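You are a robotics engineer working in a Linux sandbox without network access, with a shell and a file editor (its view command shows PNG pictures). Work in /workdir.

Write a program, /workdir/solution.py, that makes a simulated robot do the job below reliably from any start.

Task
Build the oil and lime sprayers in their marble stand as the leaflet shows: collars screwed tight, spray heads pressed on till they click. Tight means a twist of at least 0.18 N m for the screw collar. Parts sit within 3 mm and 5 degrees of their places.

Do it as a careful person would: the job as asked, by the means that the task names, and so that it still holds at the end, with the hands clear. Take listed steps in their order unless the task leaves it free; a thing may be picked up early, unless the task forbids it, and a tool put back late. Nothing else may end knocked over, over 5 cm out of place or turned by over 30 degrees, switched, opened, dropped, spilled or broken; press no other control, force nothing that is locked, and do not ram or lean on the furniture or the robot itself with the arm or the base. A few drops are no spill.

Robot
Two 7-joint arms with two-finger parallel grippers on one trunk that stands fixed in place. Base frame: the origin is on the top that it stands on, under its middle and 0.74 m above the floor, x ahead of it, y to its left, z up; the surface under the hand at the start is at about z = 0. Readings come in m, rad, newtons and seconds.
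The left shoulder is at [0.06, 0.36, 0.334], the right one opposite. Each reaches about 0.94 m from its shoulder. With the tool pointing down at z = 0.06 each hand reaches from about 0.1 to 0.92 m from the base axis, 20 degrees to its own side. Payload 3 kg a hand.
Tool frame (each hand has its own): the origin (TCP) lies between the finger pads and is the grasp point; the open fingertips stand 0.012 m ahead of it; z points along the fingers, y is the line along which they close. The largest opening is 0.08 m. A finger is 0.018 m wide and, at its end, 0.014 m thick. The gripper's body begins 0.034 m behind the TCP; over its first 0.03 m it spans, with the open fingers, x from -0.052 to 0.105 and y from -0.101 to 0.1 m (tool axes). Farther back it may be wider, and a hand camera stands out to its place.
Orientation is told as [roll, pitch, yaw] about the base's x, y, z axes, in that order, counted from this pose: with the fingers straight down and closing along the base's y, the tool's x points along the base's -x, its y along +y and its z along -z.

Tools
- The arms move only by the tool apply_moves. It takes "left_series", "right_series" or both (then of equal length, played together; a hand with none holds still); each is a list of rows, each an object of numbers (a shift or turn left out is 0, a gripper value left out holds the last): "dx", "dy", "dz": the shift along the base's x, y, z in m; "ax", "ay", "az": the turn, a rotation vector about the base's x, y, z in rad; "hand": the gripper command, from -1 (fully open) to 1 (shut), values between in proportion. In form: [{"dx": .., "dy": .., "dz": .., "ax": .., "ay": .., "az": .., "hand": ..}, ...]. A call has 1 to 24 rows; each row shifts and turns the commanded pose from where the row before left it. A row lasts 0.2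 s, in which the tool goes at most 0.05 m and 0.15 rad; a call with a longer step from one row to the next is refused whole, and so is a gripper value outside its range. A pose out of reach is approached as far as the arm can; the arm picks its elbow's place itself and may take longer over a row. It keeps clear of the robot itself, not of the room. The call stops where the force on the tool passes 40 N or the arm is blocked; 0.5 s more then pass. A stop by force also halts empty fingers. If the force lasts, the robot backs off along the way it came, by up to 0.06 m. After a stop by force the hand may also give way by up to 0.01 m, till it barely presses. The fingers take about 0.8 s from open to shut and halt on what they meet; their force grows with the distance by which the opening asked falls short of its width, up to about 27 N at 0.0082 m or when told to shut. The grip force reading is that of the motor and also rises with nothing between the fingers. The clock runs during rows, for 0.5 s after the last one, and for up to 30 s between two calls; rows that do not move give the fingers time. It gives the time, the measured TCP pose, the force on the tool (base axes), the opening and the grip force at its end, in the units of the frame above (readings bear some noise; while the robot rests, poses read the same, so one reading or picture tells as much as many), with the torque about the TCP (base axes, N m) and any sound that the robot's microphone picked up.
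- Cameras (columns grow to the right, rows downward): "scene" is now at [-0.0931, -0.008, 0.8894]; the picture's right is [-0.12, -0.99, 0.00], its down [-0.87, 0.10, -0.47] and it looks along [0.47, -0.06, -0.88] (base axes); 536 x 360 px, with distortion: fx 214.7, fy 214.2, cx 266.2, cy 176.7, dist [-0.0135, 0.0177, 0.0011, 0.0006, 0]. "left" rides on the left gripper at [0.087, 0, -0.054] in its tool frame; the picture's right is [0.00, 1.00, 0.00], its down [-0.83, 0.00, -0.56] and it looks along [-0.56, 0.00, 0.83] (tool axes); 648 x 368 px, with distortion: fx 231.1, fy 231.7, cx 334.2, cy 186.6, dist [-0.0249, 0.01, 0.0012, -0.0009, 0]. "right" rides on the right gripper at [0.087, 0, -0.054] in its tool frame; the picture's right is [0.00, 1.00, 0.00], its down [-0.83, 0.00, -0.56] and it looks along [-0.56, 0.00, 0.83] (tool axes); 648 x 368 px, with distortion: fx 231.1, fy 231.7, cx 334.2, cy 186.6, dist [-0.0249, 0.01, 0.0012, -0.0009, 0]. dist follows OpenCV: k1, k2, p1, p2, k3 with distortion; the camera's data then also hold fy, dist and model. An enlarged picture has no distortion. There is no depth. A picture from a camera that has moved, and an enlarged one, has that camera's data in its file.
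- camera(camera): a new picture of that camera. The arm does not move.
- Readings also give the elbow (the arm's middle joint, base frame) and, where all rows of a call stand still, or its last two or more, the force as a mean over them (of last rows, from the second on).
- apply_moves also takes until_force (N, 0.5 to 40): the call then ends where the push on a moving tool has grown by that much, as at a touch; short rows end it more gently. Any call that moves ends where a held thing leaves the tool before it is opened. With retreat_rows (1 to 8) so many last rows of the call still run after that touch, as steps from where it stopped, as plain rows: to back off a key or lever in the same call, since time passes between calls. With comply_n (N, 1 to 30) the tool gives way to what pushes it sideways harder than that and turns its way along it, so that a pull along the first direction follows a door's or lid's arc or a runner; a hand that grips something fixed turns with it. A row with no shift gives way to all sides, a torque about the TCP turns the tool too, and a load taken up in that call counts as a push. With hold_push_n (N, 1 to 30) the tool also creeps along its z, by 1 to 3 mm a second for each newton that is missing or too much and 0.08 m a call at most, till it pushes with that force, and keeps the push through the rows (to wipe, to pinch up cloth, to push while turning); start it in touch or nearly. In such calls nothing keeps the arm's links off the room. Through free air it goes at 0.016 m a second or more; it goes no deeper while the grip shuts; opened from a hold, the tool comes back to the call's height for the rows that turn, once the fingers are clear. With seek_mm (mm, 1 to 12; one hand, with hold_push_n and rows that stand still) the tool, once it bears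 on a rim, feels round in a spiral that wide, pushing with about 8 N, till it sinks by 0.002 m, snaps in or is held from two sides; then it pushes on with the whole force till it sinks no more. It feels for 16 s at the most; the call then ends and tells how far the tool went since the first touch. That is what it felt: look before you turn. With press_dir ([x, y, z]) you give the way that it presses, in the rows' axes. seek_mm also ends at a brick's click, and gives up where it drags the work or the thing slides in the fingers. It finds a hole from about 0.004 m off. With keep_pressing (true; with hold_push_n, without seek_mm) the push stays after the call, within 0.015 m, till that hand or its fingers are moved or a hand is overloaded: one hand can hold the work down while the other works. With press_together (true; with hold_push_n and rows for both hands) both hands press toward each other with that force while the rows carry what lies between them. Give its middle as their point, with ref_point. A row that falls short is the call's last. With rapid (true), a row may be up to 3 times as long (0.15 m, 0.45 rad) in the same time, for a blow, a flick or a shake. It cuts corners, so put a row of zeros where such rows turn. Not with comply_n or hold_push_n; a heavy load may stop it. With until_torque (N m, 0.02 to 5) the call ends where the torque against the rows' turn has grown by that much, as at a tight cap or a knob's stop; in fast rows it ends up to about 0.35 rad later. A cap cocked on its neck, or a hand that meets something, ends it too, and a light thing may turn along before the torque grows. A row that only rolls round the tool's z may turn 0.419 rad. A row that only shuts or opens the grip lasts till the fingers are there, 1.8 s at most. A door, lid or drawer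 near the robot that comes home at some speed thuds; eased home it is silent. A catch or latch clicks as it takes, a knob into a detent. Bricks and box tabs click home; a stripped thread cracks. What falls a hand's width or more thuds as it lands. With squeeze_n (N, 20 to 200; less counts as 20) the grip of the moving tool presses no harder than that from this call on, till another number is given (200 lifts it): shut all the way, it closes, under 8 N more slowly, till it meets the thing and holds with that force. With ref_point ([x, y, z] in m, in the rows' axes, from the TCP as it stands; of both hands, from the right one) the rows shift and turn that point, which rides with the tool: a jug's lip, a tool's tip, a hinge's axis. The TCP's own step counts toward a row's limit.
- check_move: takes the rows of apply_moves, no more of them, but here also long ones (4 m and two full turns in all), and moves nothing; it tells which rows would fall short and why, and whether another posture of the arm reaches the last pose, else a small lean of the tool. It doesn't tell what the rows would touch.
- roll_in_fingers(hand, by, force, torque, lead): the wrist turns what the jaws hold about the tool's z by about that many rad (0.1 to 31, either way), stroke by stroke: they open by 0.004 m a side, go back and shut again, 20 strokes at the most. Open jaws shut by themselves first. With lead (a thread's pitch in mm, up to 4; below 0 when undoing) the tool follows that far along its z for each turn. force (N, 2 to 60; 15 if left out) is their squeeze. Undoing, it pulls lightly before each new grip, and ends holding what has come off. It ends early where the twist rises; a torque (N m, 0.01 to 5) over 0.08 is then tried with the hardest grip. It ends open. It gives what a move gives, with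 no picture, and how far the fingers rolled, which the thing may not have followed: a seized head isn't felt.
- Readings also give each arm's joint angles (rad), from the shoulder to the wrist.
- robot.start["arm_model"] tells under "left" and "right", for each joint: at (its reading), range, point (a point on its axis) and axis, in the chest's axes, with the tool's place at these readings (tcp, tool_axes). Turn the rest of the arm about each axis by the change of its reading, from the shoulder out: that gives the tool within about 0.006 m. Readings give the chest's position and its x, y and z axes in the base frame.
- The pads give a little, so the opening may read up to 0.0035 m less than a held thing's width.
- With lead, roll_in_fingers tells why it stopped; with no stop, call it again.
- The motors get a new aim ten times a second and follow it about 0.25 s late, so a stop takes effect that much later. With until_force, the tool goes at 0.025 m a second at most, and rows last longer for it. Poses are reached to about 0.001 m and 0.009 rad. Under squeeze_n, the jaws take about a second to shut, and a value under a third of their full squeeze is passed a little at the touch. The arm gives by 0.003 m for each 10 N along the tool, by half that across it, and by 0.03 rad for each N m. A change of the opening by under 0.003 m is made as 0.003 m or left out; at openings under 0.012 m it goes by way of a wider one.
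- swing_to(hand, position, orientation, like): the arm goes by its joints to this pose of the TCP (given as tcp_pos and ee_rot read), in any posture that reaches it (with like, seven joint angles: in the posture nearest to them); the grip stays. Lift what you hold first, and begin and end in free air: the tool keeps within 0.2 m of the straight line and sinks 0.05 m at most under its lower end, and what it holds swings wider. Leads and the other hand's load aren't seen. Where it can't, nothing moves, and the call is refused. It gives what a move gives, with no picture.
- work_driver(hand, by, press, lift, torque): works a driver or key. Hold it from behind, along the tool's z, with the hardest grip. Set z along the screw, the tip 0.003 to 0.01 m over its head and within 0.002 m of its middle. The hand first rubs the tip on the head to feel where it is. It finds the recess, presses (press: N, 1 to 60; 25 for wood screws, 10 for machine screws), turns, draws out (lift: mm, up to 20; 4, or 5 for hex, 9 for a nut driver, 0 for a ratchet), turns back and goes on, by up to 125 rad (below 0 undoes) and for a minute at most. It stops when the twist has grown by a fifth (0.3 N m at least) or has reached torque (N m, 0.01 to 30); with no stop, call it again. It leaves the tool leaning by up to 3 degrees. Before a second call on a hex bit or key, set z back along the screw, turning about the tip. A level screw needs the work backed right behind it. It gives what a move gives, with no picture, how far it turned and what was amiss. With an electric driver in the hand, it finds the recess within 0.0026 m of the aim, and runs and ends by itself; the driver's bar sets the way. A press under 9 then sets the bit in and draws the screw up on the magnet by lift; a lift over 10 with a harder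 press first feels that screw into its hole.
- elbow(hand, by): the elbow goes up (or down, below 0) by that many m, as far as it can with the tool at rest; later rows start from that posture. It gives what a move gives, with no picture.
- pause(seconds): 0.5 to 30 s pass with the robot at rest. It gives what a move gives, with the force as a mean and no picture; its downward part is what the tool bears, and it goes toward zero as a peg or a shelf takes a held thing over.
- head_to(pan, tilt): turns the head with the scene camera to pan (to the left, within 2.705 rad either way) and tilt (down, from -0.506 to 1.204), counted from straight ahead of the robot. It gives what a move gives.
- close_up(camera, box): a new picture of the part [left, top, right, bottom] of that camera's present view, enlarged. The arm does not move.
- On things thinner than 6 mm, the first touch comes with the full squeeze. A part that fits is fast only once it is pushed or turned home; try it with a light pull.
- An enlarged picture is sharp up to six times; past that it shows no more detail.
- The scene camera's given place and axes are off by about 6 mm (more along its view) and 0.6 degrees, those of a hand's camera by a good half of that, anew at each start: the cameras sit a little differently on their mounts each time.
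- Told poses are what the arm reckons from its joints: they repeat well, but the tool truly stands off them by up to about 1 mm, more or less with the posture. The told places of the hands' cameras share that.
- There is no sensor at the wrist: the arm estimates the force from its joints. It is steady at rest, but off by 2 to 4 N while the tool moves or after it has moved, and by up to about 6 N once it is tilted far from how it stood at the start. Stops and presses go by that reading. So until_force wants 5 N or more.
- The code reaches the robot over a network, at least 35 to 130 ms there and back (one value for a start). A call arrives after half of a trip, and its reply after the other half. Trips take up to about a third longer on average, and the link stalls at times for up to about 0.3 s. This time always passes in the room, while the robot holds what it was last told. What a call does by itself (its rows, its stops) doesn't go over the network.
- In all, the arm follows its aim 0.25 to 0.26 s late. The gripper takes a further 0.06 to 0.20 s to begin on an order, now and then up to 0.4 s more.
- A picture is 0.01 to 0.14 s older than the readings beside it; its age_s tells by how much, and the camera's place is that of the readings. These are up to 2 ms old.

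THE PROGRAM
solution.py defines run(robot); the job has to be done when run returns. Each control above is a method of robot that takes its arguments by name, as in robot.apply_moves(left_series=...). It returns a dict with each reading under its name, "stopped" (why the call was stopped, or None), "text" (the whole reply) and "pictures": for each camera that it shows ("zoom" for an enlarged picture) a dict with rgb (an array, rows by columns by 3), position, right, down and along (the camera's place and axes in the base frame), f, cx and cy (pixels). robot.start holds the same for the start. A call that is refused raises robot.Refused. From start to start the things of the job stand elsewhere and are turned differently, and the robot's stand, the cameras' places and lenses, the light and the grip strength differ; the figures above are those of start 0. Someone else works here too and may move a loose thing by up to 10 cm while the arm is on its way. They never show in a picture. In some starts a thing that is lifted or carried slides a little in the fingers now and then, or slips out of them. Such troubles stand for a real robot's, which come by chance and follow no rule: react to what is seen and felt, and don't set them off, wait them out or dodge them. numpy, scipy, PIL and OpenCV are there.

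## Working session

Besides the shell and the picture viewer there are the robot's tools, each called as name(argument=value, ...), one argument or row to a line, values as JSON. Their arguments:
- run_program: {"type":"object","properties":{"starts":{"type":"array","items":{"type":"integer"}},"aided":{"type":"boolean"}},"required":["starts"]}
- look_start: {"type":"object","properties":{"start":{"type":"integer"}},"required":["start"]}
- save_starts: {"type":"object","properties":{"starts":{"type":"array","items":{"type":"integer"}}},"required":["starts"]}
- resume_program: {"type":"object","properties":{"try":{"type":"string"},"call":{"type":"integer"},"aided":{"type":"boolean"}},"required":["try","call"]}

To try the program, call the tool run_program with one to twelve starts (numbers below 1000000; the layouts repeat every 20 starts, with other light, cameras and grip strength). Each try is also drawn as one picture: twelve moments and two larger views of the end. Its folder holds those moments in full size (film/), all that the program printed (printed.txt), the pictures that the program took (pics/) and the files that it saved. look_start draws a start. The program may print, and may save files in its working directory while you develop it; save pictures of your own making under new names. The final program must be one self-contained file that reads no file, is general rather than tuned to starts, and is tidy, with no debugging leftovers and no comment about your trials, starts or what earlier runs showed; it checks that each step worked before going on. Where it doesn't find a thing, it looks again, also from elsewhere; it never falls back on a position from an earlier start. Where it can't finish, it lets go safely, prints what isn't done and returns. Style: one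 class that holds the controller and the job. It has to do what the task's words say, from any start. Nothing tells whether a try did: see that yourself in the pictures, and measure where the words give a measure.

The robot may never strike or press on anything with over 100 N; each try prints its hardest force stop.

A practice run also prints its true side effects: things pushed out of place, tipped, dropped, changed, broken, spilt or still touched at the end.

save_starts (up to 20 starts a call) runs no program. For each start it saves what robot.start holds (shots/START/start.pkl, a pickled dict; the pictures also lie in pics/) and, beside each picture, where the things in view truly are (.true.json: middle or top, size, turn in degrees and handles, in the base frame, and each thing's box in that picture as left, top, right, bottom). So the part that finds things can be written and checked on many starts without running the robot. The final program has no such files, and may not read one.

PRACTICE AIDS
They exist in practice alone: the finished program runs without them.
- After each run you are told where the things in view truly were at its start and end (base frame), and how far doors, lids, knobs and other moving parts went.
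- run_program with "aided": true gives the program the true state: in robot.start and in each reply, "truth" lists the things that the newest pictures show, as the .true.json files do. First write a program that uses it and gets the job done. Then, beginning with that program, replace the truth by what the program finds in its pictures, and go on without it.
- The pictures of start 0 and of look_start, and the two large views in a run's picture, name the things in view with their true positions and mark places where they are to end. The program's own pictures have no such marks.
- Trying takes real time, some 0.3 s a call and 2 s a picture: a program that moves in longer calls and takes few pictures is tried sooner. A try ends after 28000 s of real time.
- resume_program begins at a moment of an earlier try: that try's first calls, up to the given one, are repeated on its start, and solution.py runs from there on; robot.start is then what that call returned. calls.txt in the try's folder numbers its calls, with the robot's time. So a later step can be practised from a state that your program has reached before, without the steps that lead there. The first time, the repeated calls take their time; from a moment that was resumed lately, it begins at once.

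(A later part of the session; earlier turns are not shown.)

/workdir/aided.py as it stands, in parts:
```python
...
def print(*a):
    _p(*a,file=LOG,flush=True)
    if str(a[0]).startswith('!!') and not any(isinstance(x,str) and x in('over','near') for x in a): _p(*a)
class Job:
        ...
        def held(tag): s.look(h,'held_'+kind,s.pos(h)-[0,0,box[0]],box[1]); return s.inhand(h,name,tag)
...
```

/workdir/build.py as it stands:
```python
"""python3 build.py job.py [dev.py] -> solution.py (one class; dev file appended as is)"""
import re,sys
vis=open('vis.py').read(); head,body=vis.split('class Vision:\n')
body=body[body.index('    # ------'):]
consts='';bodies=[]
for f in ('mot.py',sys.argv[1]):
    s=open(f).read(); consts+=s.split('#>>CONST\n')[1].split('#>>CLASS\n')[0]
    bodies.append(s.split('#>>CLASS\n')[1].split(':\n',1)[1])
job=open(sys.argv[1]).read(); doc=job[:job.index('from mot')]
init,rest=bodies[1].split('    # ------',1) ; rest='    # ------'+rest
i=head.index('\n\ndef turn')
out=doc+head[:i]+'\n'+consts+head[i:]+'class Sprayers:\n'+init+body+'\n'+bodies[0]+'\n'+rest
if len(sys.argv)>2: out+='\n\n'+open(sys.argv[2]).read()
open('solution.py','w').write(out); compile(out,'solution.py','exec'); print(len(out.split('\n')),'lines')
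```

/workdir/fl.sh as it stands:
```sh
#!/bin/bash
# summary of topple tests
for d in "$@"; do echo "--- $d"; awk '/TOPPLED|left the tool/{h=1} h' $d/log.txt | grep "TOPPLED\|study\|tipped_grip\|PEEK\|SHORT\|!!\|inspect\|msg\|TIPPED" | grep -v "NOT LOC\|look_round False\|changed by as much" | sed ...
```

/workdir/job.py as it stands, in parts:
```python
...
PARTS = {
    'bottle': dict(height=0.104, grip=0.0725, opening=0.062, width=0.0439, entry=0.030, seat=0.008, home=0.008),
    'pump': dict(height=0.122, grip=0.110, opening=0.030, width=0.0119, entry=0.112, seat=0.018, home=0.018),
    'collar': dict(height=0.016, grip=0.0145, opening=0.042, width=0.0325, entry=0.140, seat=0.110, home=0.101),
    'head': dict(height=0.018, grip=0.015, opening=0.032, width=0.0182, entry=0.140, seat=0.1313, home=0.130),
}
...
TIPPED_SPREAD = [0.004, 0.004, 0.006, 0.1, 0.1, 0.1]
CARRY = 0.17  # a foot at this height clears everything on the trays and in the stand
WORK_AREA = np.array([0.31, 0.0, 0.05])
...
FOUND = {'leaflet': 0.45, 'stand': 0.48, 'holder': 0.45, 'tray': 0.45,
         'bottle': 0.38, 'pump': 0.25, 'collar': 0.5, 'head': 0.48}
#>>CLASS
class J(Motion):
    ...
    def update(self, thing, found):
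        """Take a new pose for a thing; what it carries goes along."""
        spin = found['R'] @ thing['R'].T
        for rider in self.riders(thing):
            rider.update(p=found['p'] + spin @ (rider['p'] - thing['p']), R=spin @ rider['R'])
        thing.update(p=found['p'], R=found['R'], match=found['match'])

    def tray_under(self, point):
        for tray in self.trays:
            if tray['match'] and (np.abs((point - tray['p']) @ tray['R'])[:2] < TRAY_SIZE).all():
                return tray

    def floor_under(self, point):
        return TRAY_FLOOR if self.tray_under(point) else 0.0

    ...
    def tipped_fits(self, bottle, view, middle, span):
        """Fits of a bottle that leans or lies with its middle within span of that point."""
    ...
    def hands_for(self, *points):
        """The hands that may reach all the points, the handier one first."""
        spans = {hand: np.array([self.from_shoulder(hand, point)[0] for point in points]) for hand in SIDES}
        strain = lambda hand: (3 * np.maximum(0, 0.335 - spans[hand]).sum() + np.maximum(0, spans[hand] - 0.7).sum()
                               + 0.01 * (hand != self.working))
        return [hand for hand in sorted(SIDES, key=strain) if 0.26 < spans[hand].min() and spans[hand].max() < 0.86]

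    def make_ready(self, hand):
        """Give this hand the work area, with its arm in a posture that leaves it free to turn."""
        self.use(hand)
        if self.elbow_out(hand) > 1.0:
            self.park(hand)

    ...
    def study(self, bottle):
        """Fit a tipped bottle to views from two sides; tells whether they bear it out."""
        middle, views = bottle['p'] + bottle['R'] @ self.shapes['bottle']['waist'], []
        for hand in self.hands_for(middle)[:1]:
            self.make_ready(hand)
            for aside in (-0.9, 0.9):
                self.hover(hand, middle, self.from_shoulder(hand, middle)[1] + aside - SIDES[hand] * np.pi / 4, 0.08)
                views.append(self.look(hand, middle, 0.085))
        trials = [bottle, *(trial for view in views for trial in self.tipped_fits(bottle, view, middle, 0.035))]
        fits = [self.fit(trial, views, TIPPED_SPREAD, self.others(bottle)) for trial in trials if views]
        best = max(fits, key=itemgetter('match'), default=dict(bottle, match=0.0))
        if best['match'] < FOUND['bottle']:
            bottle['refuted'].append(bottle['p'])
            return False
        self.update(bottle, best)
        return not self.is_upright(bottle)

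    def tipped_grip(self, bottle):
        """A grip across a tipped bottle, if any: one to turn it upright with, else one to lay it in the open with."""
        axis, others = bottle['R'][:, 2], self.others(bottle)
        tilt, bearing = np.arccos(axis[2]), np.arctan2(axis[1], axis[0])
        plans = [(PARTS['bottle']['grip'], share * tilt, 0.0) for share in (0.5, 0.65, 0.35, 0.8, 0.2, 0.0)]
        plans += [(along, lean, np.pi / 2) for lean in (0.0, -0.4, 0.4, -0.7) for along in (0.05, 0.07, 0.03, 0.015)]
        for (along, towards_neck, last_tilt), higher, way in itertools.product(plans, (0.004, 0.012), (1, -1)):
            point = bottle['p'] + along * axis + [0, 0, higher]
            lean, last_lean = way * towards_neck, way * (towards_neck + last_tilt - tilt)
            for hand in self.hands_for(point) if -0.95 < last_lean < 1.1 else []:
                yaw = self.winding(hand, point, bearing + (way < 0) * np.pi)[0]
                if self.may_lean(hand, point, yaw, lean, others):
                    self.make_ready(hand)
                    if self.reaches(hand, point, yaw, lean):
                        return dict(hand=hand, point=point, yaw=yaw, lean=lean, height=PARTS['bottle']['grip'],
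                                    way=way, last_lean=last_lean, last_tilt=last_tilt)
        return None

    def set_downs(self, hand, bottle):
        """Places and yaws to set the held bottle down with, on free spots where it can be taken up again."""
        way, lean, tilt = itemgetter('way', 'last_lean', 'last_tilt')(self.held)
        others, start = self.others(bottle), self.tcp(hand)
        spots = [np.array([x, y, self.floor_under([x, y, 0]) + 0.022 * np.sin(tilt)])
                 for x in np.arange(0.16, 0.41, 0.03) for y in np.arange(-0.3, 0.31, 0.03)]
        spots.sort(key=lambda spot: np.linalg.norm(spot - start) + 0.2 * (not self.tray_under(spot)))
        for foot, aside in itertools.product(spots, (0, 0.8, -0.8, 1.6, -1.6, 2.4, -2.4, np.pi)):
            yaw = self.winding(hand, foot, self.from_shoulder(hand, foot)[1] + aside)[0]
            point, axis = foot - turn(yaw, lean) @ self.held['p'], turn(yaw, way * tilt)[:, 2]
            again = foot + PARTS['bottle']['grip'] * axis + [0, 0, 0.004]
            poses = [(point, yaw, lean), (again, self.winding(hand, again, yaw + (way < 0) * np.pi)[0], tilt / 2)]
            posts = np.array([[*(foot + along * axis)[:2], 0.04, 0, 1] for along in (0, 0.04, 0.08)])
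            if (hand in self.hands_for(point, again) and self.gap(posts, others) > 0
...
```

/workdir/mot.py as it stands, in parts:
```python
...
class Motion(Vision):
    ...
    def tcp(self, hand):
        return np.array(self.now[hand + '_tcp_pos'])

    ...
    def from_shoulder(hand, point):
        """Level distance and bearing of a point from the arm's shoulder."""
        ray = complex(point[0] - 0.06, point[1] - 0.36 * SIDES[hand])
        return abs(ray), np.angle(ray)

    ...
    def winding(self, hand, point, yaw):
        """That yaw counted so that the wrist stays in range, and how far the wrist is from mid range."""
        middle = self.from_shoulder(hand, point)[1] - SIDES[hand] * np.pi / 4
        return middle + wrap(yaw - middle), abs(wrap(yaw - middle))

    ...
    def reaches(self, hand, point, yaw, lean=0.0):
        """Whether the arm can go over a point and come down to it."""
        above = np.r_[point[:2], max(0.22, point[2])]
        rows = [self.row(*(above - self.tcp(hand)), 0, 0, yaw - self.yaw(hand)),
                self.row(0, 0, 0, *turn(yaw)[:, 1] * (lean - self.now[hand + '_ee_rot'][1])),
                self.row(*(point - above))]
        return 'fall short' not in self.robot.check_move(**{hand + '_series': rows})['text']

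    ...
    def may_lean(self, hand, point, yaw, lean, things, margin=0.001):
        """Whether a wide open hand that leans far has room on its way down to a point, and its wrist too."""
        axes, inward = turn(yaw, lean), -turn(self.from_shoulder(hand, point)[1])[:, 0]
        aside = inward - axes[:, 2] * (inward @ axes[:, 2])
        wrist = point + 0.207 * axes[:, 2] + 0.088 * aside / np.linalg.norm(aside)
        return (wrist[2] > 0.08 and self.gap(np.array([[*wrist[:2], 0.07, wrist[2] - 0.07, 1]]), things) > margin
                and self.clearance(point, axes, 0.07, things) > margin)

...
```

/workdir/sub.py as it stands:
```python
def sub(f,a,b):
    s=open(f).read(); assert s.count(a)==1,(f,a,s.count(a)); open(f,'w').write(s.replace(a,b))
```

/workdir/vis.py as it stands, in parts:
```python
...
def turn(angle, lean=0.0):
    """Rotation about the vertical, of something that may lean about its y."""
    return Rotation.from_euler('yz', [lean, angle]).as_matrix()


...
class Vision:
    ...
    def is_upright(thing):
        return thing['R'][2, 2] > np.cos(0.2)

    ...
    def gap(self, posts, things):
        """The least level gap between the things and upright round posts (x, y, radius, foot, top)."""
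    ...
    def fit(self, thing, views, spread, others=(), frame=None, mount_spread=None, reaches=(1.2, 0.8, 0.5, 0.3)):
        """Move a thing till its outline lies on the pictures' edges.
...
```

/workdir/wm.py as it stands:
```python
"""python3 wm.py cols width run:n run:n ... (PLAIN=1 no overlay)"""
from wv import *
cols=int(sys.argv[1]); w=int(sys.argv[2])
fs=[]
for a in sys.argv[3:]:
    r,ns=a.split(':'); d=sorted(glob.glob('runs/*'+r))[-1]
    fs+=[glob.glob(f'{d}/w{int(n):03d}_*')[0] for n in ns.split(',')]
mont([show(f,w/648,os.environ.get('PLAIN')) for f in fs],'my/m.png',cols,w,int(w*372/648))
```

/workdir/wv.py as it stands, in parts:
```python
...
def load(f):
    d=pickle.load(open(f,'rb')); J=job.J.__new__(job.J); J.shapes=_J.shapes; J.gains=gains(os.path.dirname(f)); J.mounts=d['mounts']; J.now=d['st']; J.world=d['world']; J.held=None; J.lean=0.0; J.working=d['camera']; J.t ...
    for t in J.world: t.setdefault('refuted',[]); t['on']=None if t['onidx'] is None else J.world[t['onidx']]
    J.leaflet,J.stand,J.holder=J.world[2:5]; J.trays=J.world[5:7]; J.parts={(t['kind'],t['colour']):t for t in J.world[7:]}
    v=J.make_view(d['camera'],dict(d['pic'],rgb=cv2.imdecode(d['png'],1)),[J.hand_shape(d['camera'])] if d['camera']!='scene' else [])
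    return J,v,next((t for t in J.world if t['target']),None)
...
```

View /workdir/runs/053_start1/film.png

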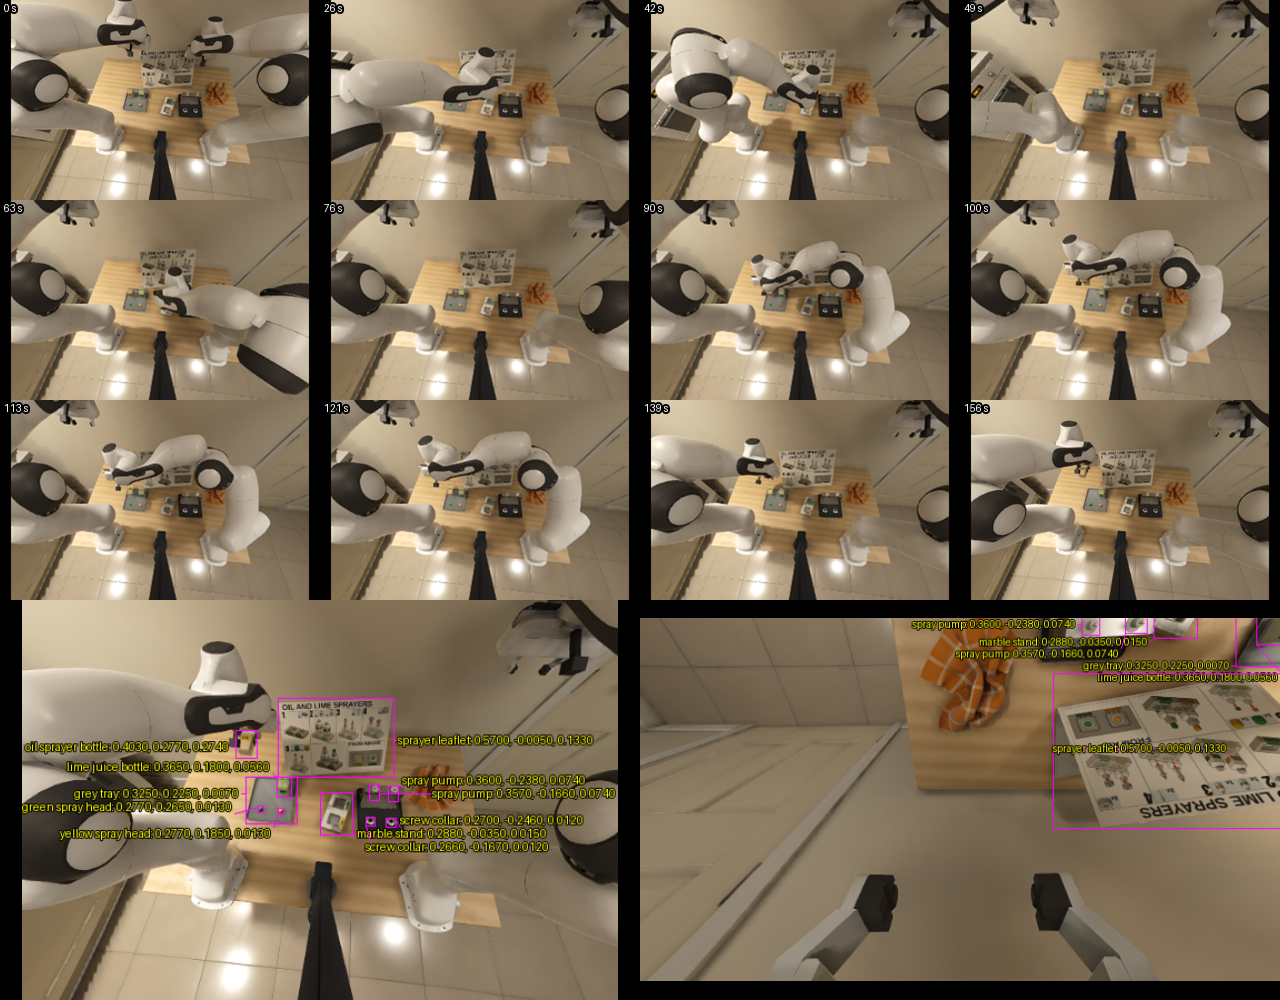

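```bash
cd /workdir && cp job.py job_v3.bak && cat > e1.py <<'E'
from sub import sub
sub('job.py','''        trials = [bottle, *(trial for view in views for trial in self.tipped_fits(bottle, view, middle, 0.035))]
        fits = [self.fit(trial, views, TIPPED_SPREAD, self.others(bottle)) for trial in trials if views]
        best = max(fits, key=itemgetter('match'), default=dict(bottle, match=0.0))
        if best['match'] < FOUND['bottle']:
            bottle['refuted'].append(bottle['p'])
            return False
        self.update(bottle, best)
        return not self.is_upright(bottle)

    def tipped_grip(self, bottle):
        """A grip across a tipped bottle, if any: one to turn it upright with, else one to lay it in the open with."""
        axis, others = bottle['R'][:, 2], self.others(bottle)
        tilt, bearing = np.arccos(axis[2]), np.arctan2(axis[1], axis[0])
        plans = [(PARTS['bottle']['grip'], share * tilt, 0.0) for share in (0.5, 0.65, 0.35, 0.8, 0.2, 0.0)]
        plans += [(along, lean, np.pi / 2) for lean in (0.0, -0.4, 0.4, -0.7) for along in (0.05, 0.07, 0.03, 0.015)]
        for (along, towards_neck, last_tilt), higher, way in itertools.product(plans, (0.004, 0.012), (1, -1)):
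            point = bottle['p'] + along * axis + [0, 0, higher]
            lean, last_lean = way * towards_neck, way * (towards_neck + last_tilt - tilt)
            for hand in self.hands_for(point) if -0.95 < last_lean < 1.1 else []:
                yaw = self.winding(hand, point, bearing + (way < 0) * np.pi)[0]
                if self.may_lean(hand, point, yaw, lean, others):
                    self.make_ready(hand)
                    if self.reaches(hand, point, yaw, lean):
                        return dict(hand=hand, point=point, yaw=yaw, lean=lean, height=PARTS['bottle']['grip'],
                                    way=way, last_lean=last_lean, last_tilt=last_tilt)
        return None

    def set_downs(self, hand, bottle):
        """Places and yaws to set the held bottle down with, on free spots where it can be taken up again."""
        way, lean, tilt = itemgetter('way', 'last_lean', 'last_tilt')(self.held)
        others, start = self.others(bottle), self.tcp(hand)
        spots = [np.array([x, y, self.floor_under([x, y, 0]) + 0.022 * np.sin(tilt)])
                 for x in np.arange(0.16, 0.41, 0.03) for y in np.arange(-0.3, 0.31, 0.03)]
        spots.sort(key=lambda spot: np.linalg.norm(spot - start) + 0.2 * (not self.tray_under(spot)))
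        for foot, aside in itertools.product(spots, (0, 0.8, -0.8, 1.6, -1.6, 2.4, -2.4, np.pi)):
            yaw = self.winding(hand, foot, self.from_shoulder(hand, foot)[1] + aside)[0]
            point, axis = foot - turn(yaw, lean) @ self.held['p'], turn(yaw, way * tilt)[:, 2]
            again = foot + PARTS['bottle']['grip'] * axis + [0, 0, 0.004]
            poses = [(point, yaw, lean), (again, self.winding(hand, again, yaw + (way < 0) * np.pi)[0], tilt / 2)]
            posts = np.array([[*(foot + along * axis)[:2], 0.04, 0, 1] for along in (0, 0.04, 0.08)])
            if (hand in self.hands_for(point, again) and self.gap(posts, others) > 0
                    and all(self.may_lean(hand, *pose, others, 0.01) for pose in poses)
                    and all(self.reaches(hand, *pose) for pose in poses)):
                yield point, yaw

    def stand_up(self, bottle):
        """Take a tipped bottle with the hand leaning one way, and set it down with the hand leaning the other."""
        grip = self.study(bottle) and self.tipped_grip(bottle)
        if grip:
''','''        best = dict(bottle, match=0.0)
        trials = [bottle, *(trial for view in views for trial in self.tipped_fits(bottle, view, middle, 0.035))]
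        for _ in range(3 if views else 0):
            fits = [self.fit(trial, views, TIPPED_SPREAD, self.others(bottle)) for trial in trials]
            best = max([best, *fits], key=itemgetter('match'))
            trials = self.look_alikes(best)
        if best['match'] < FOUND['tipped bottle']:
            bottle['refuted'].append(bottle['p'])
            return False
        self.update(bottle, best)
        return not self.is_upright(bottle)

    @staticmethod
    def look_alikes(bottle):
        """The bottle rolled, and turned end for end, about the middle of its labels."""
        label = np.array([0, 0, 0.046])
        for angles in itertools.product(np.arange(4) * np.pi / 8, (0, np.pi)):
            axes = bottle['R'] @ Rotation.from_euler('zx', angles).as_matrix()
            yield dict(bottle, p=bottle['p'] + (bottle['R'] - axes) @ label, R=axes)

    def tipped_grips(self, foot, axis, last_tilt, others, margin=0.001):
        """Grips across a bottle on that foot and axis that have room, and can turn it to the last tilt."""
        tilt, bearing = np.arccos(axis[2]), np.arctan2(axis[1], axis[0])
        if last_tilt:
            plans = [(along, lean) for lean in (0.0, -0.4, 0.4, -0.7) for along in (0.05, 0.07, 0.03, 0.015)]
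        else:
            plans = [(PARTS['bottle']['grip'], share * tilt) for share in (0.5, 0.65, 0.35, 0.8, 0.2, 0.0)]
        for (along, towards_neck), higher, way in itertools.product(plans, (0.004, 0.012), (1, -1)):
            point = foot + along * axis + [0, 0, higher]
            lean, last_lean = way * towards_neck, way * (towards_neck + last_tilt - tilt)
            for hand in self.hands_for(point) if -0.95 < last_lean < 1.1 else []:
                yaw = self.winding(hand, point, bearing + (way < 0) * np.pi)[0]
                if self.may_lean(hand, point, yaw, lean, others, margin):
                    yield dict(hand=hand, point=point, yaw=yaw, lean=lean, height=PARTS['bottle']['grip'],
                               way=way, last_lean=last_lean, last_tilt=last_tilt)

    def tipped_grip(self, bottle):
        """A grip in reach, if any: one to turn a tipped bottle upright with, else one to lay it in the open with."""
        for last_tilt in (0.0, np.pi / 2):
            for grip in self.tipped_grips(bottle['p'], bottle['R'][:, 2], last_tilt, self.others(bottle)):
                self.make_ready(grip['hand'])
                if self.reaches(*POSE(grip)):
                    return grip
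        return None

    def set_downs(self, hand, bottle):
        """Places and yaws to set the held bottle down with, on free spots where it can be taken up again."""
        way, lean, tilt = itemgetter('way', 'last_lean', 'last_tilt')(self.held)
        others, start = self.others(bottle), self.tcp(hand)
        spots = [np.array([x, y, self.floor_under([x, y, 0]) + 0.022 * np.sin(tilt)])
                 for x in np.arange(0.13, 0.41, 0.03) for y in np.arange(-0.3, 0.31, 0.03)]
        spots.sort(key=lambda spot: np.linalg.norm(spot - start) + 0.2 * (not self.tray_under(spot)))
        for foot, heading in itertools.product(spots, np.radians([0, 45, -45, 90, -90, 135, -135, 180])):
            yaw = self.winding(hand, foot, heading)[0]
            point, axis = foot - turn(yaw, lean) @ self.held['p'], turn(yaw, way * tilt)[:, 2]
            posts = np.array([[*(foot + along * axis)[:2], 0.04, 0, 1] for along in (0, 0.04, 0.08)])
            if posts[:, 0].min() < 0.12 or self.gap(posts, others) < 0 or hand not in self.hands_for(point):
                continue
            again = map(POSE, self.tipped_grips(foot, axis, 0.0, others, 0.01)) if tilt else [(hand, point, yaw, 0.0)]
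            if (self.may_lean(hand, point, yaw, lean, others, 0.01) and self.reaches(hand, point, yaw, lean)
                    and any(self.reaches(*pose) for pose in again)):
                yield point, yaw

    def stand_up(self, bottle):
        """Take a tipped bottle with the hand leaning one way, and set it down with the hand leaning the other."""
        grip = self.study(bottle) and self.tipped_grip(bottle)
        if grip:
''')
sub('job.py',"""'bottle': 0.38, 'pump': 0.25, 'collar': 0.5, 'head': 0.48}""","""'bottle': 0.38, 'tipped bottle': 0.5, 'pump': 0.25, 'collar': 0.5, 'head': 0.48}""")
sub('job.py',"""CARRY = 0.17""","""POSE = itemgetter('hand', 'point', 'yaw', 'lean')  # of a grip on a tipped bottle
CARRY = 0.17""")
E
python3 e1.py && python3 build.py job.py dev_f.py
```

```text
1428 lines
```

run_program(
  starts=[1,2,3,6,8,11],
  aided=true,
)

```text
start 1: the program ran to its end; ended at 526 s after 308 calls; force stops 0; side effects: none; picture: runs/054_start1/film.png
truly, at the start (base frame, m): marble stand middle [0.288, -0.035, 0.015], turned -14.0 degrees; oil sprayer bottle middle [0.365, 0.27, 0.056], turned -90.0 degrees; spray pump middle [0.357, -0.166, 0.074], turned -87.0 degrees; lime juice bottle middle [0.365, 0.18, 0.056], turned -90.0 degrees; spray pump middle [0.36, -0.238, 0.074], turned -87.0 degrees; screw collar middle [0.266, -0.167, 0.012], turned -87.0 degrees; yellow spray head middle [0.277, 0.185, 0.013], turned -90.0 degrees; screw collar middle [0.27, -0.246, 0.012], turned -87.0 degrees; green spray head middle [0.277, 0.265, 0.013], turned -90.0 degrees; sprayer leaflet middle [0.57, -0.005, 0.133], turned -81.0 degrees; pump holder middle [0.358, -0.202, 0.056], turned -87.0 degrees; orange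 napkin middle [0.464, -0.425, 0.019], its own corners [[0.526, -0.39, 0.018], [0.559, -0.511, 0.021], [0.444, -0.545, 0.001], [0.387, -0.32, 0.001]], 38% lying open; black tray middle [0.313, -0.204, 0.007], turned -87.0 degrees; grey tray middle [0.325, 0.225, 0.007], turned -90.0 degrees
truly, at the end (base frame, m): marble stand middle [0.288, -0.035, 0.015], turned -14.0 degrees; oil sprayer bottle middle [0.251, -0.026, 0.06], turned 166.0 degrees; spray pump middle [0.357, -0.166, 0.074], turned -87.0 degrees; lime juice bottle middle [0.324, -0.045, 0.06], turned 76.0 degrees; spray pump middle [0.36, -0.238, 0.074], turned -87.0 degrees; screw collar middle [0.266, -0.167, 0.012], turned -87.0 degrees; yellow spray head middle [0.277, 0.185, 0.013], turned -90.0 degrees; screw collar middle [0.27, -0.246, 0.012], turned -87.0 degrees; green spray head middle [0.277, 0.265, 0.013], turned -90.0 degrees
112 bottle look_round; 350 bottle look_round;

start 2: the program ran to its end; ended at 460 s after 245 calls; force stops 0; side effects: none; picture: runs/054_start2/film.png
truly, at the start (base frame, m): marble stand middle [0.293, 0.024, 0.015], turned -7.0 degrees; oil sprayer bottle middle [0.351, 0.253, 0.056], turned -81.0 degrees; spray pump middle [0.365, -0.167, 0.074], turned -92.0 degrees; lime juice bottle middle [0.365, 0.164, 0.056], turned -81.0 degrees; spray pump middle [0.363, -0.239, 0.074], turned -92.0 degrees; screw collar middle [0.275, -0.161, 0.012], turned -92.0 degrees; yellow spray head middle [0.277, 0.155, 0.013], turned -81.0 degrees; screw collar middle [0.273, -0.241, 0.012], turned -92.0 degrees; green spray head middle [0.265, 0.234, 0.013], turned -81.0 degrees; orange napkin middle [0.464, -0.425, 0.019], its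 own corners [[0.526, -0.39, 0.018], [0.559, -0.511, 0.021], [0.444, -0.545, 0.001], [0.387, -0.32, 0.001]], 38% lying open; pump holder middle [0.364, -0.203, 0.056], turned -92.0 degrees; sprayer leaflet middle [0.577, -0.003, 0.133], turned -93.0 degrees; black tray middle [0.319, -0.202, 0.007], turned -92.0 degrees; grey tray middle [0.318, 0.203, 0.007], turned -81.0 degrees
truly, at the end (base frame, m): marble stand middle [0.293, 0.024, 0.015], turned -7.0 degrees; oil sprayer bottle middle [0.256, 0.029, 0.06], turned -7.0 degrees; spray pump middle [0.365, -0.167, 0.074], turned -92.0 degrees; lime juice bottle middle [0.33, 0.019, 0.06], turned 173.0 degrees; spray pump middle [0.363, -0.239, 0.074], turned -92.0 degrees; screw collar middle [0.275, -0.161, 0.012], turned -92.0 degrees; yellow spray head middle [0.277, 0.163, 0.013], turned -80.0 degrees; screw collar middle [0.273, -0.241, 0.012], turned -92.0 degrees; green spray head middle [0.263, 0.241, 0.013], turned -80.0 degrees
110 bottle look_round; 348 bottle look_round;

start 3: the program ran to its end; ended at 446 s after 227 calls; force stops 0; side effects: none; picture: runs/054_start3/film.png
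truly, at the start (base frame, m): marble stand middle [0.327, -0.002, 0.015], turned -156.0 degrees; oil sprayer bottle middle [0.365, 0.238, 0.056], turned -95.0 degrees; spray pump middle [0.36, -0.162, 0.074], turned -83.0 degrees; lime juice bottle middle [0.357, 0.148, 0.056], turned -95.0 degrees; spray pump middle [0.369, -0.233, 0.074], turned -83.0 degrees; screw collar middle [0.27, -0.169, 0.012], turned -83.0 degrees; yellow spray head middle [0.27, 0.16, 0.013], turned -95.0 degrees; screw collar middle [0.28, -0.248, 0.012], turned -83.0 degrees; green spray head middle [0.277, 0.24, 0.013], turned -95.0 degrees; sprayer leaflet middle [0.559, -0.058, 0.133], turned -94.0 degrees; pump holder middle [0.364, -0.198, 0.056], turned -83.0 degrees; grey tray middle [0.321, 0.196, 0.007], turned -95.0 degrees; orange napkin middle [0.464, -0.425, 0.019], its own corners [[0.526, -0.39, 0.018], [0.559, -0.511, 0.021], [0.444, -0.545, 0.001], [0.387, -0.32, 0.001]], 38% lying open; black tray middle [0.319, -0.203, 0.007], turned -83.0 degrees
truly, at the end (base frame, m): marble stand middle [0.327, -0.002, 0.015], turned -156.0 degrees; oil sprayer bottle middle [0.36, 0.014, 0.06], turned -157.0 degrees; spray pump middle [0.36, -0.162, 0.074], turned -83.0 degrees; lime juice bottle middle [0.292, -0.017, 0.06], turned -156.0 degrees; spray pump middle [0.369, -0.233, 0.074], turned -83.0 degrees; screw collar middle [0.27, -0.169, 0.012], turned -83.0 degrees; yellow spray head middle [0.272, 0.16, 0.013], turned -95.0 degrees; screw collar middle [0.28, -0.248, 0.012], turned -83.0 degrees; green spray head middle [0.278, 0.24, 0.013], turned -95.0 degrees
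116 bottle look_round; 186 bottle look_round; 331 bottle look_round;

start 6: the program ran to its end; ended at 459 s after 207 calls; force stops 0; side effects: none; picture: runs/054_start6/film.png
truly, at the start (base frame, m): marble stand middle [0.345, 0.11, 0.015], turned -14.0 degrees; oil sprayer bottle middle [0.365, 0.32, 0.056], turned -90.0 degrees; spray pump middle [0.371, -0.116, 0.074], turned -89.0 degrees; lime juice bottle middle [0.365, 0.23, 0.056], turned -90.0 degrees; spray pump middle [0.373, -0.188, 0.074], turned -89.0 degrees; screw collar middle [0.281, -0.114, 0.012], turned -89.0 degrees; yellow spray head middle [0.277, 0.235, 0.013], turned -90.0 degrees; screw collar middle [0.283, -0.194, 0.012], turned -89.0 degrees; green spray head middle [0.277, 0.315, 0.013], turned -90.0 degrees; pump holder middle [0.372, -0.152, 0.056], turned -89.0 degrees; sprayer leaflet middle [0.563, 0.118, 0.133], turned -86.0 degrees; black tray middle [0.327, -0.153, 0.007], turned -89.0 degrees; grey tray middle [0.325, 0.275, 0.007], turned -90.0 degrees; orange napkin middle [0.464, -0.375, 0.019], its own corners [[0.526, -0.34, 0.018], [0.559, -0.461, 0.021], [0.444, -0.495, 0.001], [0.387, -0.27, 0.001]], 38% lying open
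truly, at the end (base frame, m): marble stand middle [0.345, 0.11, 0.015], turned -14.0 degrees; oil sprayer bottle middle [0.309, 0.12, 0.06], turned -14.0 degrees; spray pump middle [0.371, -0.116, 0.074], turned -89.0 degrees; lime juice bottle middle [0.447, 0.206, 0.029], turned 4.0 degrees; spray pump middle [0.373, -0.188, 0.074], turned -89.0 degrees; screw collar middle [0.281, -0.114, 0.012], turned -89.0 degrees; yellow spray head middle [0.278, 0.239, 0.013], turned -92.0 degrees; screw collar middle [0.283, -0.194, 0.012], turned -89.0 degrees; green spray head middle [0.28, 0.319, 0.013], turned -92.0 degrees
109 bottle look_round; 273 bottle look_round; 311 bottle look_round; 342 bottle look_round; 371 bottle look_round; 399 bottle look_round; 427 bottle look_round; Stopped: could not take hold of the bottle.
Not done: lime bottle, oil pump, lime pump, oil collar, lime collar, oil head, lime head.

start 8: the program ran to its end; ended at 489 s after 223 calls; force stops 0; side effects: none; picture: runs/054_start8/film.png
truly, at the start (base frame, m): marble stand middle [0.352, 0.016, 0.015], turned -74.0 degrees; oil sprayer bottle middle [0.365, 0.27, 0.056], turned -90.0 degrees; spray pump middle [0.372, -0.152, 0.074], turned -91.0 degrees; lime juice bottle middle [0.365, 0.18, 0.056], turned -90.0 degrees; spray pump middle [0.37, -0.224, 0.074], turned -91.0 degrees; screw collar middle [0.282, -0.145, 0.012], turned -91.0 degrees; yellow spray head middle [0.277, 0.185, 0.013], turned -90.0 degrees; screw collar middle [0.28, -0.225, 0.012], turned -91.0 degrees; green spray head middle [0.277, 0.265, 0.013], turned -90.0 degrees; pump holder middle [0.371, -0.188, 0.056], turned -91.0 degrees; sprayer leaflet middle [0.574,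 0.094, 0.133], turned -87.0 degrees; black tray middle [0.326, -0.186, 0.007], turned -91.0 degrees; orange napkin middle [0.464, -0.425, 0.019], its own corners [[0.526, -0.39, 0.018], [0.559, -0.511, 0.021], [0.444, -0.545, 0.001], [0.387, -0.32, 0.001]], 38% lying open; grey tray middle [0.325, 0.225, 0.007], turned -90.0 degrees
truly, at the end (base frame, m): marble stand middle [0.352, 0.016, 0.015], turned -74.0 degrees; oil sprayer bottle middle [0.214, 0.053, 0.022], turned -135.0 degrees; spray pump middle [0.372, -0.152, 0.074], turned -91.0 degrees; lime juice bottle middle [0.365, 0.18, 0.056], turned -90.0 degrees; spray pump middle [0.37, -0.224, 0.074], turned -91.0 degrees; screw collar middle [0.282, -0.145, 0.012], turned -91.0 degrees; yellow spray head middle [0.277, 0.185, 0.013], turned -90.0 degrees; screw collar middle [0.28, -0.225, 0.012], turned -91.0 degrees; green spray head middle [0.277, 0.265, 0.013], turned -90.0 degrees
107 bottle look_round; Stopped: could not take hold of the bottle.
Not done: oil bottle, lime bottle, oil pump, lime pump, oil collar, lime collar, oil head, lime head.

start 11: the program ran to its end; ended at 419 s after 149 calls; force stops 0; side effects: none; picture: runs/054_start11/film.png
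truly, at the start (base frame, m): marble stand middle [0.355, 0.049, 0.015], turned -19.0 degrees; oil sprayer bottle middle [0.365, 0.27, 0.056], turned -90.0 degrees; spray pump middle [0.366, -0.169, 0.074], turned -91.0 degrees; lime juice bottle middle [0.365, 0.18, 0.056], turned -90.0 degrees; spray pump middle [0.365, -0.241, 0.074], turned -91.0 degrees; screw collar middle [0.276, -0.163, 0.012], turned -91.0 degrees; yellow spray head middle [0.277, 0.185, 0.013], turned -90.0 degrees; screw collar middle [0.275, -0.243, 0.012], turned -91.0 degrees; green spray head middle [0.277, 0.265, 0.013], turned -90.0 degrees; pump holder middle [0.365, -0.205, 0.056], turned -91.0 degrees; sprayer leaflet middle [0.577, 0.005, 0.133], turned -96.0 degrees; black tray middle [0.32, -0.204, 0.007], turned -91.0 degrees; orange napkin middle [0.464, -0.425, 0.019], its own corners [[0.526, -0.39, 0.018], [0.559, -0.511, 0.021], [0.444, -0.545, 0.001], [0.387, -0.32, 0.001]], 38% lying open; grey tray middle [0.325, 0.225, 0.007], turned -90.0 degrees
truly, at the end (base frame, m): marble stand middle [0.355, 0.049, 0.015], turned -19.0 degrees; oil sprayer bottle middle [0.379, 0.138, 0.037], turned 90.0 degrees; spray pump middle [0.366, -0.169, 0.074], turned -91.0 degrees; lime juice bottle middle [0.366, 0.188, 0.056], turned -73.0 degrees; spray pump middle [0.365, -0.241, 0.074], turned -91.0 degrees; screw collar middle [0.276, -0.163, 0.012], turned -91.0 degrees; yellow spray head middle [0.277, 0.185, 0.013], turned -90.0 degrees; screw collar middle [0.275, -0.243, 0.012], turned -91.0 degrees; green spray head middle [0.277, 0.265, 0.013], turned -90.0 degrees
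124 bottle look_round; 171 bottle close_on; 196 bottle look_round; 241 bottle close_on; 253 bottle study; 265 bottle look_round; 300 bottle look_round; 322 bottle study; solution.py:1358: RuntimeWarning: invalid value encountered in arccos
  return base + ' TIPPED est %.0f az %.0f true %s midERR %s' % (np.degrees(np.arccos(a[2])), np.degrees(np.arctan2(a[1], a[0])), u['tilt'], (t['p'] + a * u['size'][2] / 2 - u['centre']) * 1e3)
349 bottle look_round; 386 bottle study; 397 bottle look_round; Stopped: could not take hold of the bottle.
Not done: oil bottle, lime bottle, oil pump, lime pump, oil collar, lime collar, oil head, lime head.
```

```bash
cd /workdir && bash fl.sh runs/054_start8 | head -30; bash fl.sh runs/054_start11 | head -50
```

```text
--- runs/054_start8
 106.1 TOPPLED False 115.9957118805915
 107.1 upd y at [310.7 291.9 40.9] -93deg m0.56 TIPPED est 102 az 101 true 104 midERR [ 1.3 -0.1 1.4]
 117.8 look 016_study_bottle
 121.8 look 017_study_bottle
 121.8 upd y at [310.8 292.2 41.4] -90deg m0.64 TIPPED est 104 az 102 true 104 midERR [ 0.7 -0.5 -0.4]
 121.8 study True 
 121.8 tipped_grip right yaw 1.77 lean 0.00 -> -0.25 tilt 1.57
 155.9 SHORT right [160. 100.7 280. ] [206.7 179.5 280.5] ((4.71238898038469),) 3.74
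 156.8 SHORT right [160. 100.7 280. ] [207.1 178.6 280.4] ((4.71238898038469),) 3.75
 164.7 PEEK y at [250.5 90.1 47.2] -42deg m0.64 TIPPED est 90 az -135 true 90 midERR [ 0.5 -0.5 -1. ]
 190.4 look 019_study_bottle
 194.4 look 020_study_bottle
 194.4 upd y at [250.5 88.9 21. ] -132deg m0.67 TIPPED est 89 az -135 true 90 midERR [-0.3 -0.8 -0.3]
 194.4 study True 
 194.4 tipped_grip right yaw 3.93 lean 0.78 -> -0.78 tilt 0.00
 211.2 SHORT right [199.2 37.7 75.9] [198.7 37.5 140.9] ((3.925932787621311),) 3.92
 220.0 look 021_study_bottle
 224.0 look 022_study_bottle
 224.0 upd y at [250.4 89.2 20.6] -129deg m0.63 TIPPED est 89 az -135 true 90 midERR [-0.2 -0.7 -0.6]
 224.0 study True 
 224.0 tipped_grip right yaw 3.93 lean 0.78 -> -0.78 tilt 0.00
 240.0 SHORT right [199.3 37.8 75.8] [199.3 38.5 140. ] ((3.929451605717614),) 3.93
 249.6 look 023_study_bottle
 253.6 look 024_study_bottle
 253.6 upd y at [250.3 89.2 21.1] -137deg m0.63 TIPPED est 89 az -135 true 90 midERR [-0.4 -0.7 -0.2]
 253.6 study True 
 253.6 tipped_grip right yaw 3.93 lean 0.78 -> -0.78 tilt 0.00
 269.4 SHORT right [199.1 37.8 76.1] [199.2 37. 140.8] ((3.929299088769871),) 3.93
 279.0 look 025_study_bottle
--- runs/054_start11
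 106.4 TOPPLED True 43.32737742755391
 124.4 upd y at [330.3 110.6 65.1] -133deg m0.57 TIPPED est 116 az 25 true 100 midERR [-6.2 -1.9 3.5]
 142.0 look 017_study_bottle
 146.1 look 018_study_bottle
 146.1 upd y at [332.6 112. 48.5] -98deg m0.70 TIPPED est 100 az 22 true 100 midERR [ 0.9 -0.5 0.6]
 146.1 study True 
 146.1 tipped_grip left yaw 0.39 lean 0.00 -> -0.17 tilt 1.57
 170.7 !! close_on False 
 179.0 look 019_study_bottle
 183.1 look 020_study_bottle
 183.1 upd y at [333. 113.3 47.5] -99deg m0.71 TIPPED est 100 az 22 true 100 midERR [ 0.4 -0.4 -0.3]
 183.1 study True 
 183.1 tipped_grip None
 196.3 upd y at [332.1 113.7 50.3] -110deg m0.66 TIPPED est 103 az 21 true 100 midERR [-0.7 -0.8 -0.1]
 212.9 look 022_study_bottle
 217.0 look 023_study_bottle
 217.0 upd y at [332.9 113.5 48.1] -99deg m0.72 TIPPED est 100 az 22 true 100 midERR [ 0.4 -0.3 0.2]
 217.0 study True 
 217.0 tipped_grip left yaw 0.39 lean 0.00 -> -0.17 tilt 1.57
 240.6 !! close_on False 
 248.9 look 024_study_bottle
 253.0 look 025_study_bottle
 253.0 !! study False 
 265.2 upd y at [394. 141.1 0. ] -133deg m0.42 TIPPED est 0 az 0 true 98 midERR [15. 3.1 15. ]
 265.2 upd y at [393.9 141.1 4. ] -133deg m0.43 TIPPED est 0 az 0 true 98 midERR [14.9 3.1 19. ]
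 300.0 upd y at [320.2 62.7 22.6] 162deg m0.49 TIPPED est 27 az -166 true 98 midERR [-82. -81.2 31.8]
 318.2 look 029_study_bottle
 322.3 look 030_study_bottle
 322.3 !! study False 
 348.9 upd y at [286.7 47.7 24.6] -6deg m0.60 TIPPED est 53 az -24 true 98 midERR [ -54.6 -107.5 19.1]
 381.5 look 035_study_bottle
 385.5 look 036_study_bottle
 385.5 !! study False 
 396.7 upd y at [321.2 42. 17.1] 166deg m0.46 TIPPED est 28 az 162 true 98 midERR [-80.9 -88.7 26.2]
```

```bash
cd /workdir && awk '$1>135 && $1<215' runs/054_start8/log.txt | cut -c1-200 | grep -v "upd" | head -30;  awk '$1>146 && $1<266' runs/054_start11/log.txt | cut -c1-200 | head -40; PLAIN=1 python3 wm.py 2 640 054_start11:17,18,24,25
```

```text
 146.1   close_on True 
 155.9    SHORT right [160.  100.7 280. ] [206.7 179.5 280.5] (np.float64(4.71238898038469),) 3.74
 156.8    SHORT right [160.  100.7 280. ] [207.1 178.6 280.4] (np.float64(4.71238898038469),) 3.75
 164.7     look 018_peek_bottle
 164.7    PEEK bottle/y at [250.5  90.1  47.2] -42deg m0.64 TIPPED est 90 az -135 true 90 midERR [ 0.5 -0.5 -1. ]
 167.9    msg apply_moves ['stopped in row 13 (right hand): the force on the tool changed by as much as'] F [-1.8 -0.3 -2.4]
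 169.1   set_down None 
 172.3  stand_up None 
 185.9    park right 1.89 0.00
 190.4    look 019_study_bottle
 194.4    look 020_study_bottle
 194.4   study True 
 194.4   tipped_grip right yaw 3.93 lean 0.78 -> -0.78 tilt 0.00
 211.2   SHORT right [199.2  37.7  75.9] [198.7  37.5 140.9] (np.float64(3.925932787621311),) 3.92
 214.7  stand_up None 
 146.1    look 018_study_bottle
 146.1    upd bottle/y at [332.6 112.   48.5] -98deg m0.70 TIPPED est 100 az 22 true 100 midERR [ 0.9 -0.5  0.6]
 146.1   study True 
 146.1   tipped_grip left yaw 0.39 lean 0.00 -> -0.17 tilt 1.57
 170.7   !! close_on False 
 173.7  stand_up None 
 179.0    look 019_study_bottle
 183.1    look 020_study_bottle
 183.1    upd bottle/y at [333.  113.3  47.5] -99deg m0.71 TIPPED est 100 az 22 true 100 midERR [ 0.4 -0.4 -0.3]
 183.1   study True 
 183.1   tipped_grip None
 183.1  stand_up None 
 183.1  plan left -1.73 lean 0.00 h 0.0725
 196.3   look 021_look_round_bottle
 196.3   NOT LOCATED bottle/y at [333.  113.3   0. ] -99deg m0.71 TIPPED est 0 az -0 true 100 midERR [-47.  -19.7  13. ] (0.015,)
 196.3   upd bottle/y at [332.1 113.7  50.3] -110deg m0.66 TIPPED est 103 az 21 true 100 midERR [-0.7 -0.8 -0.1]
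 196.3   upd stand/- at [355.4  48.2   0. ] -19deg m0.71 ERR [ 0.4 -0.8  0. ] -0.0
 196.3   upd tray/- at [328.6 225.2   0. ] 90deg m0.78 ERR [3.6 0.2 0. ] -0.1
 196.3   NOT LOCATED bottle/g at [364.8 179.7   4. ] -0deg m0.39 ERR [-2.2 -5.3  0. ] -11.1 (0.11, 3.141592653589793)
 196.3   upd head/y at [277.6 184.8   4. ] 0deg m0.73 ERR [ 0.6 -0.2  0. ] 90.0
 196.3  !! look_round False 
 212.9    look 022_study_bottle
 217.0    look 023_study_bottle
 217.0    upd bottle/y at [332.9 113.5  48.1] -99deg m0.72 TIPPED est 100 az 22 true 100 midERR [ 0.4 -0.3  0.2]
 217.0   study True 
 217.0   tipped_grip left yaw 0.39 lean 0.00 -> -0.17 tilt 1.57
 240.6   !! close_on False 
 243.6  stand_up None 
 248.9    look 024_study_bottle
 253.0    look 025_study_bottle
 253.0   !! study False 
 253.0  stand_up None 
 253.0  plan left -1.73 lean 0.00 h 0.0725
 265.2   look 026_look_round_bottle
 265.2   NOT LOCATED bottle/y at [332.9 113.5   0. ] -99deg m0.72 TIPPED est 0 az -0 true 98 midERR [-46.1 -24.5  15. ] (0.015,)
 265.2   upd bottle/y at [394.  141.1   0. ] -133deg m0.42 TIPPED est 0 az 0 true 98 midERR [15.   3.1 15. ]
 265.2   upd bottle/y at [393.9 141.1   4. ] -133deg m0.43 TIPPED est 0 az 0 true 98 midERR [14.9  3.1 19. ]
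 265.2   upd stand/- at [355.1  48.6   0. ] -19deg m0.68 ERR [ 0.1 -0.4  0. ] -0.0
 265.2   upd tray/- at [328.4 225.5   0. ] 90deg m0.63 ERR [3.4 0.5 0. ] -0.1
 265.2   upd bottle/g at [366.8 187.8   4. ] -11deg m0.41 ERR [ 0.8 -0.2  0. ] -28.2
```

View /workdir/my/m.png

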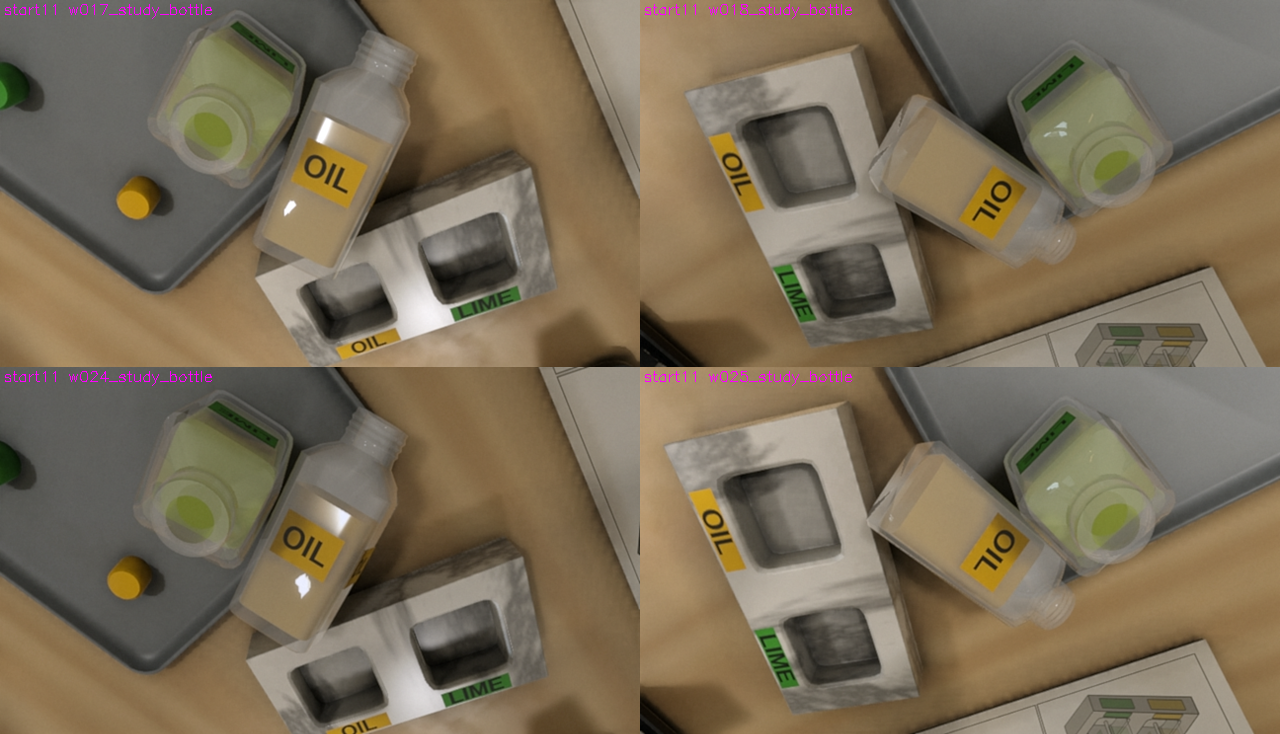

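```bash
cd /workdir && OMP_NUM_THREADS=1 python3 t42.py 054_start11 | head -5; python3 wm.py 2 640 054_start11:24,25; python3 - <<'E'
import pickle,glob
for n in (17,19,22,24):
    d=pickle.load(open(glob.glob('/workdir/runs/054_start11/w%03d_*'%n)[0],'rb'))
    print([ (u['name'][:4],u['centre'],u['yaw'],u['tilt']) for u in d['truth'] if 'bottle' in u['name']])
E
```

```text
054_start11/w017 0.51> m0.70 tilt 100 az 22 | true 100 err [ 0.9 -0.5  0.6] | next m0.57 tilt 81 az -157 30s
054_start11/w019 0.71> m0.71 tilt 100 az 22 | true 100 err [ 0.4 -0.4 -0.3] | next m0.59 tilt 81 az -158 30s
054_start11/w022 0.72> m0.72 tilt 100 az 22 | true 100 err [ 0.4 -0.3  0.2] | next m0.60 tilt 81 az -158 30s
054_start11/w024 0.46> m0.48 tilt 98 az 20 | true 98 err [-0.   1.7 -0. ] | next m0.41 tilt 82 az -158 30s
054_start11/w029 0.24> m0.29 tilt 107 az -112 | true 98 err [ -67.5 -100.9  -16.3] | next m0.25 tilt 73 az 65 29s
[('oil ', [0.379, 0.132, 0.039], 81.0, 100), ('lime', [0.367, 0.184, 0.056], -80.0, 0)]
[('oil ', [0.38, 0.133, 0.039], 80.0, 100), ('lime', [0.367, 0.185, 0.056], -79.0, 0)]
[('oil ', [0.38, 0.133, 0.039], 80.0, 100), ('lime', [0.367, 0.185, 0.056], -79.0, 0)]
[('oil ', [0.379, 0.138, 0.037], 90.0, 98), ('lime', [0.366, 0.188, 0.056], -73.0, 0)]
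```

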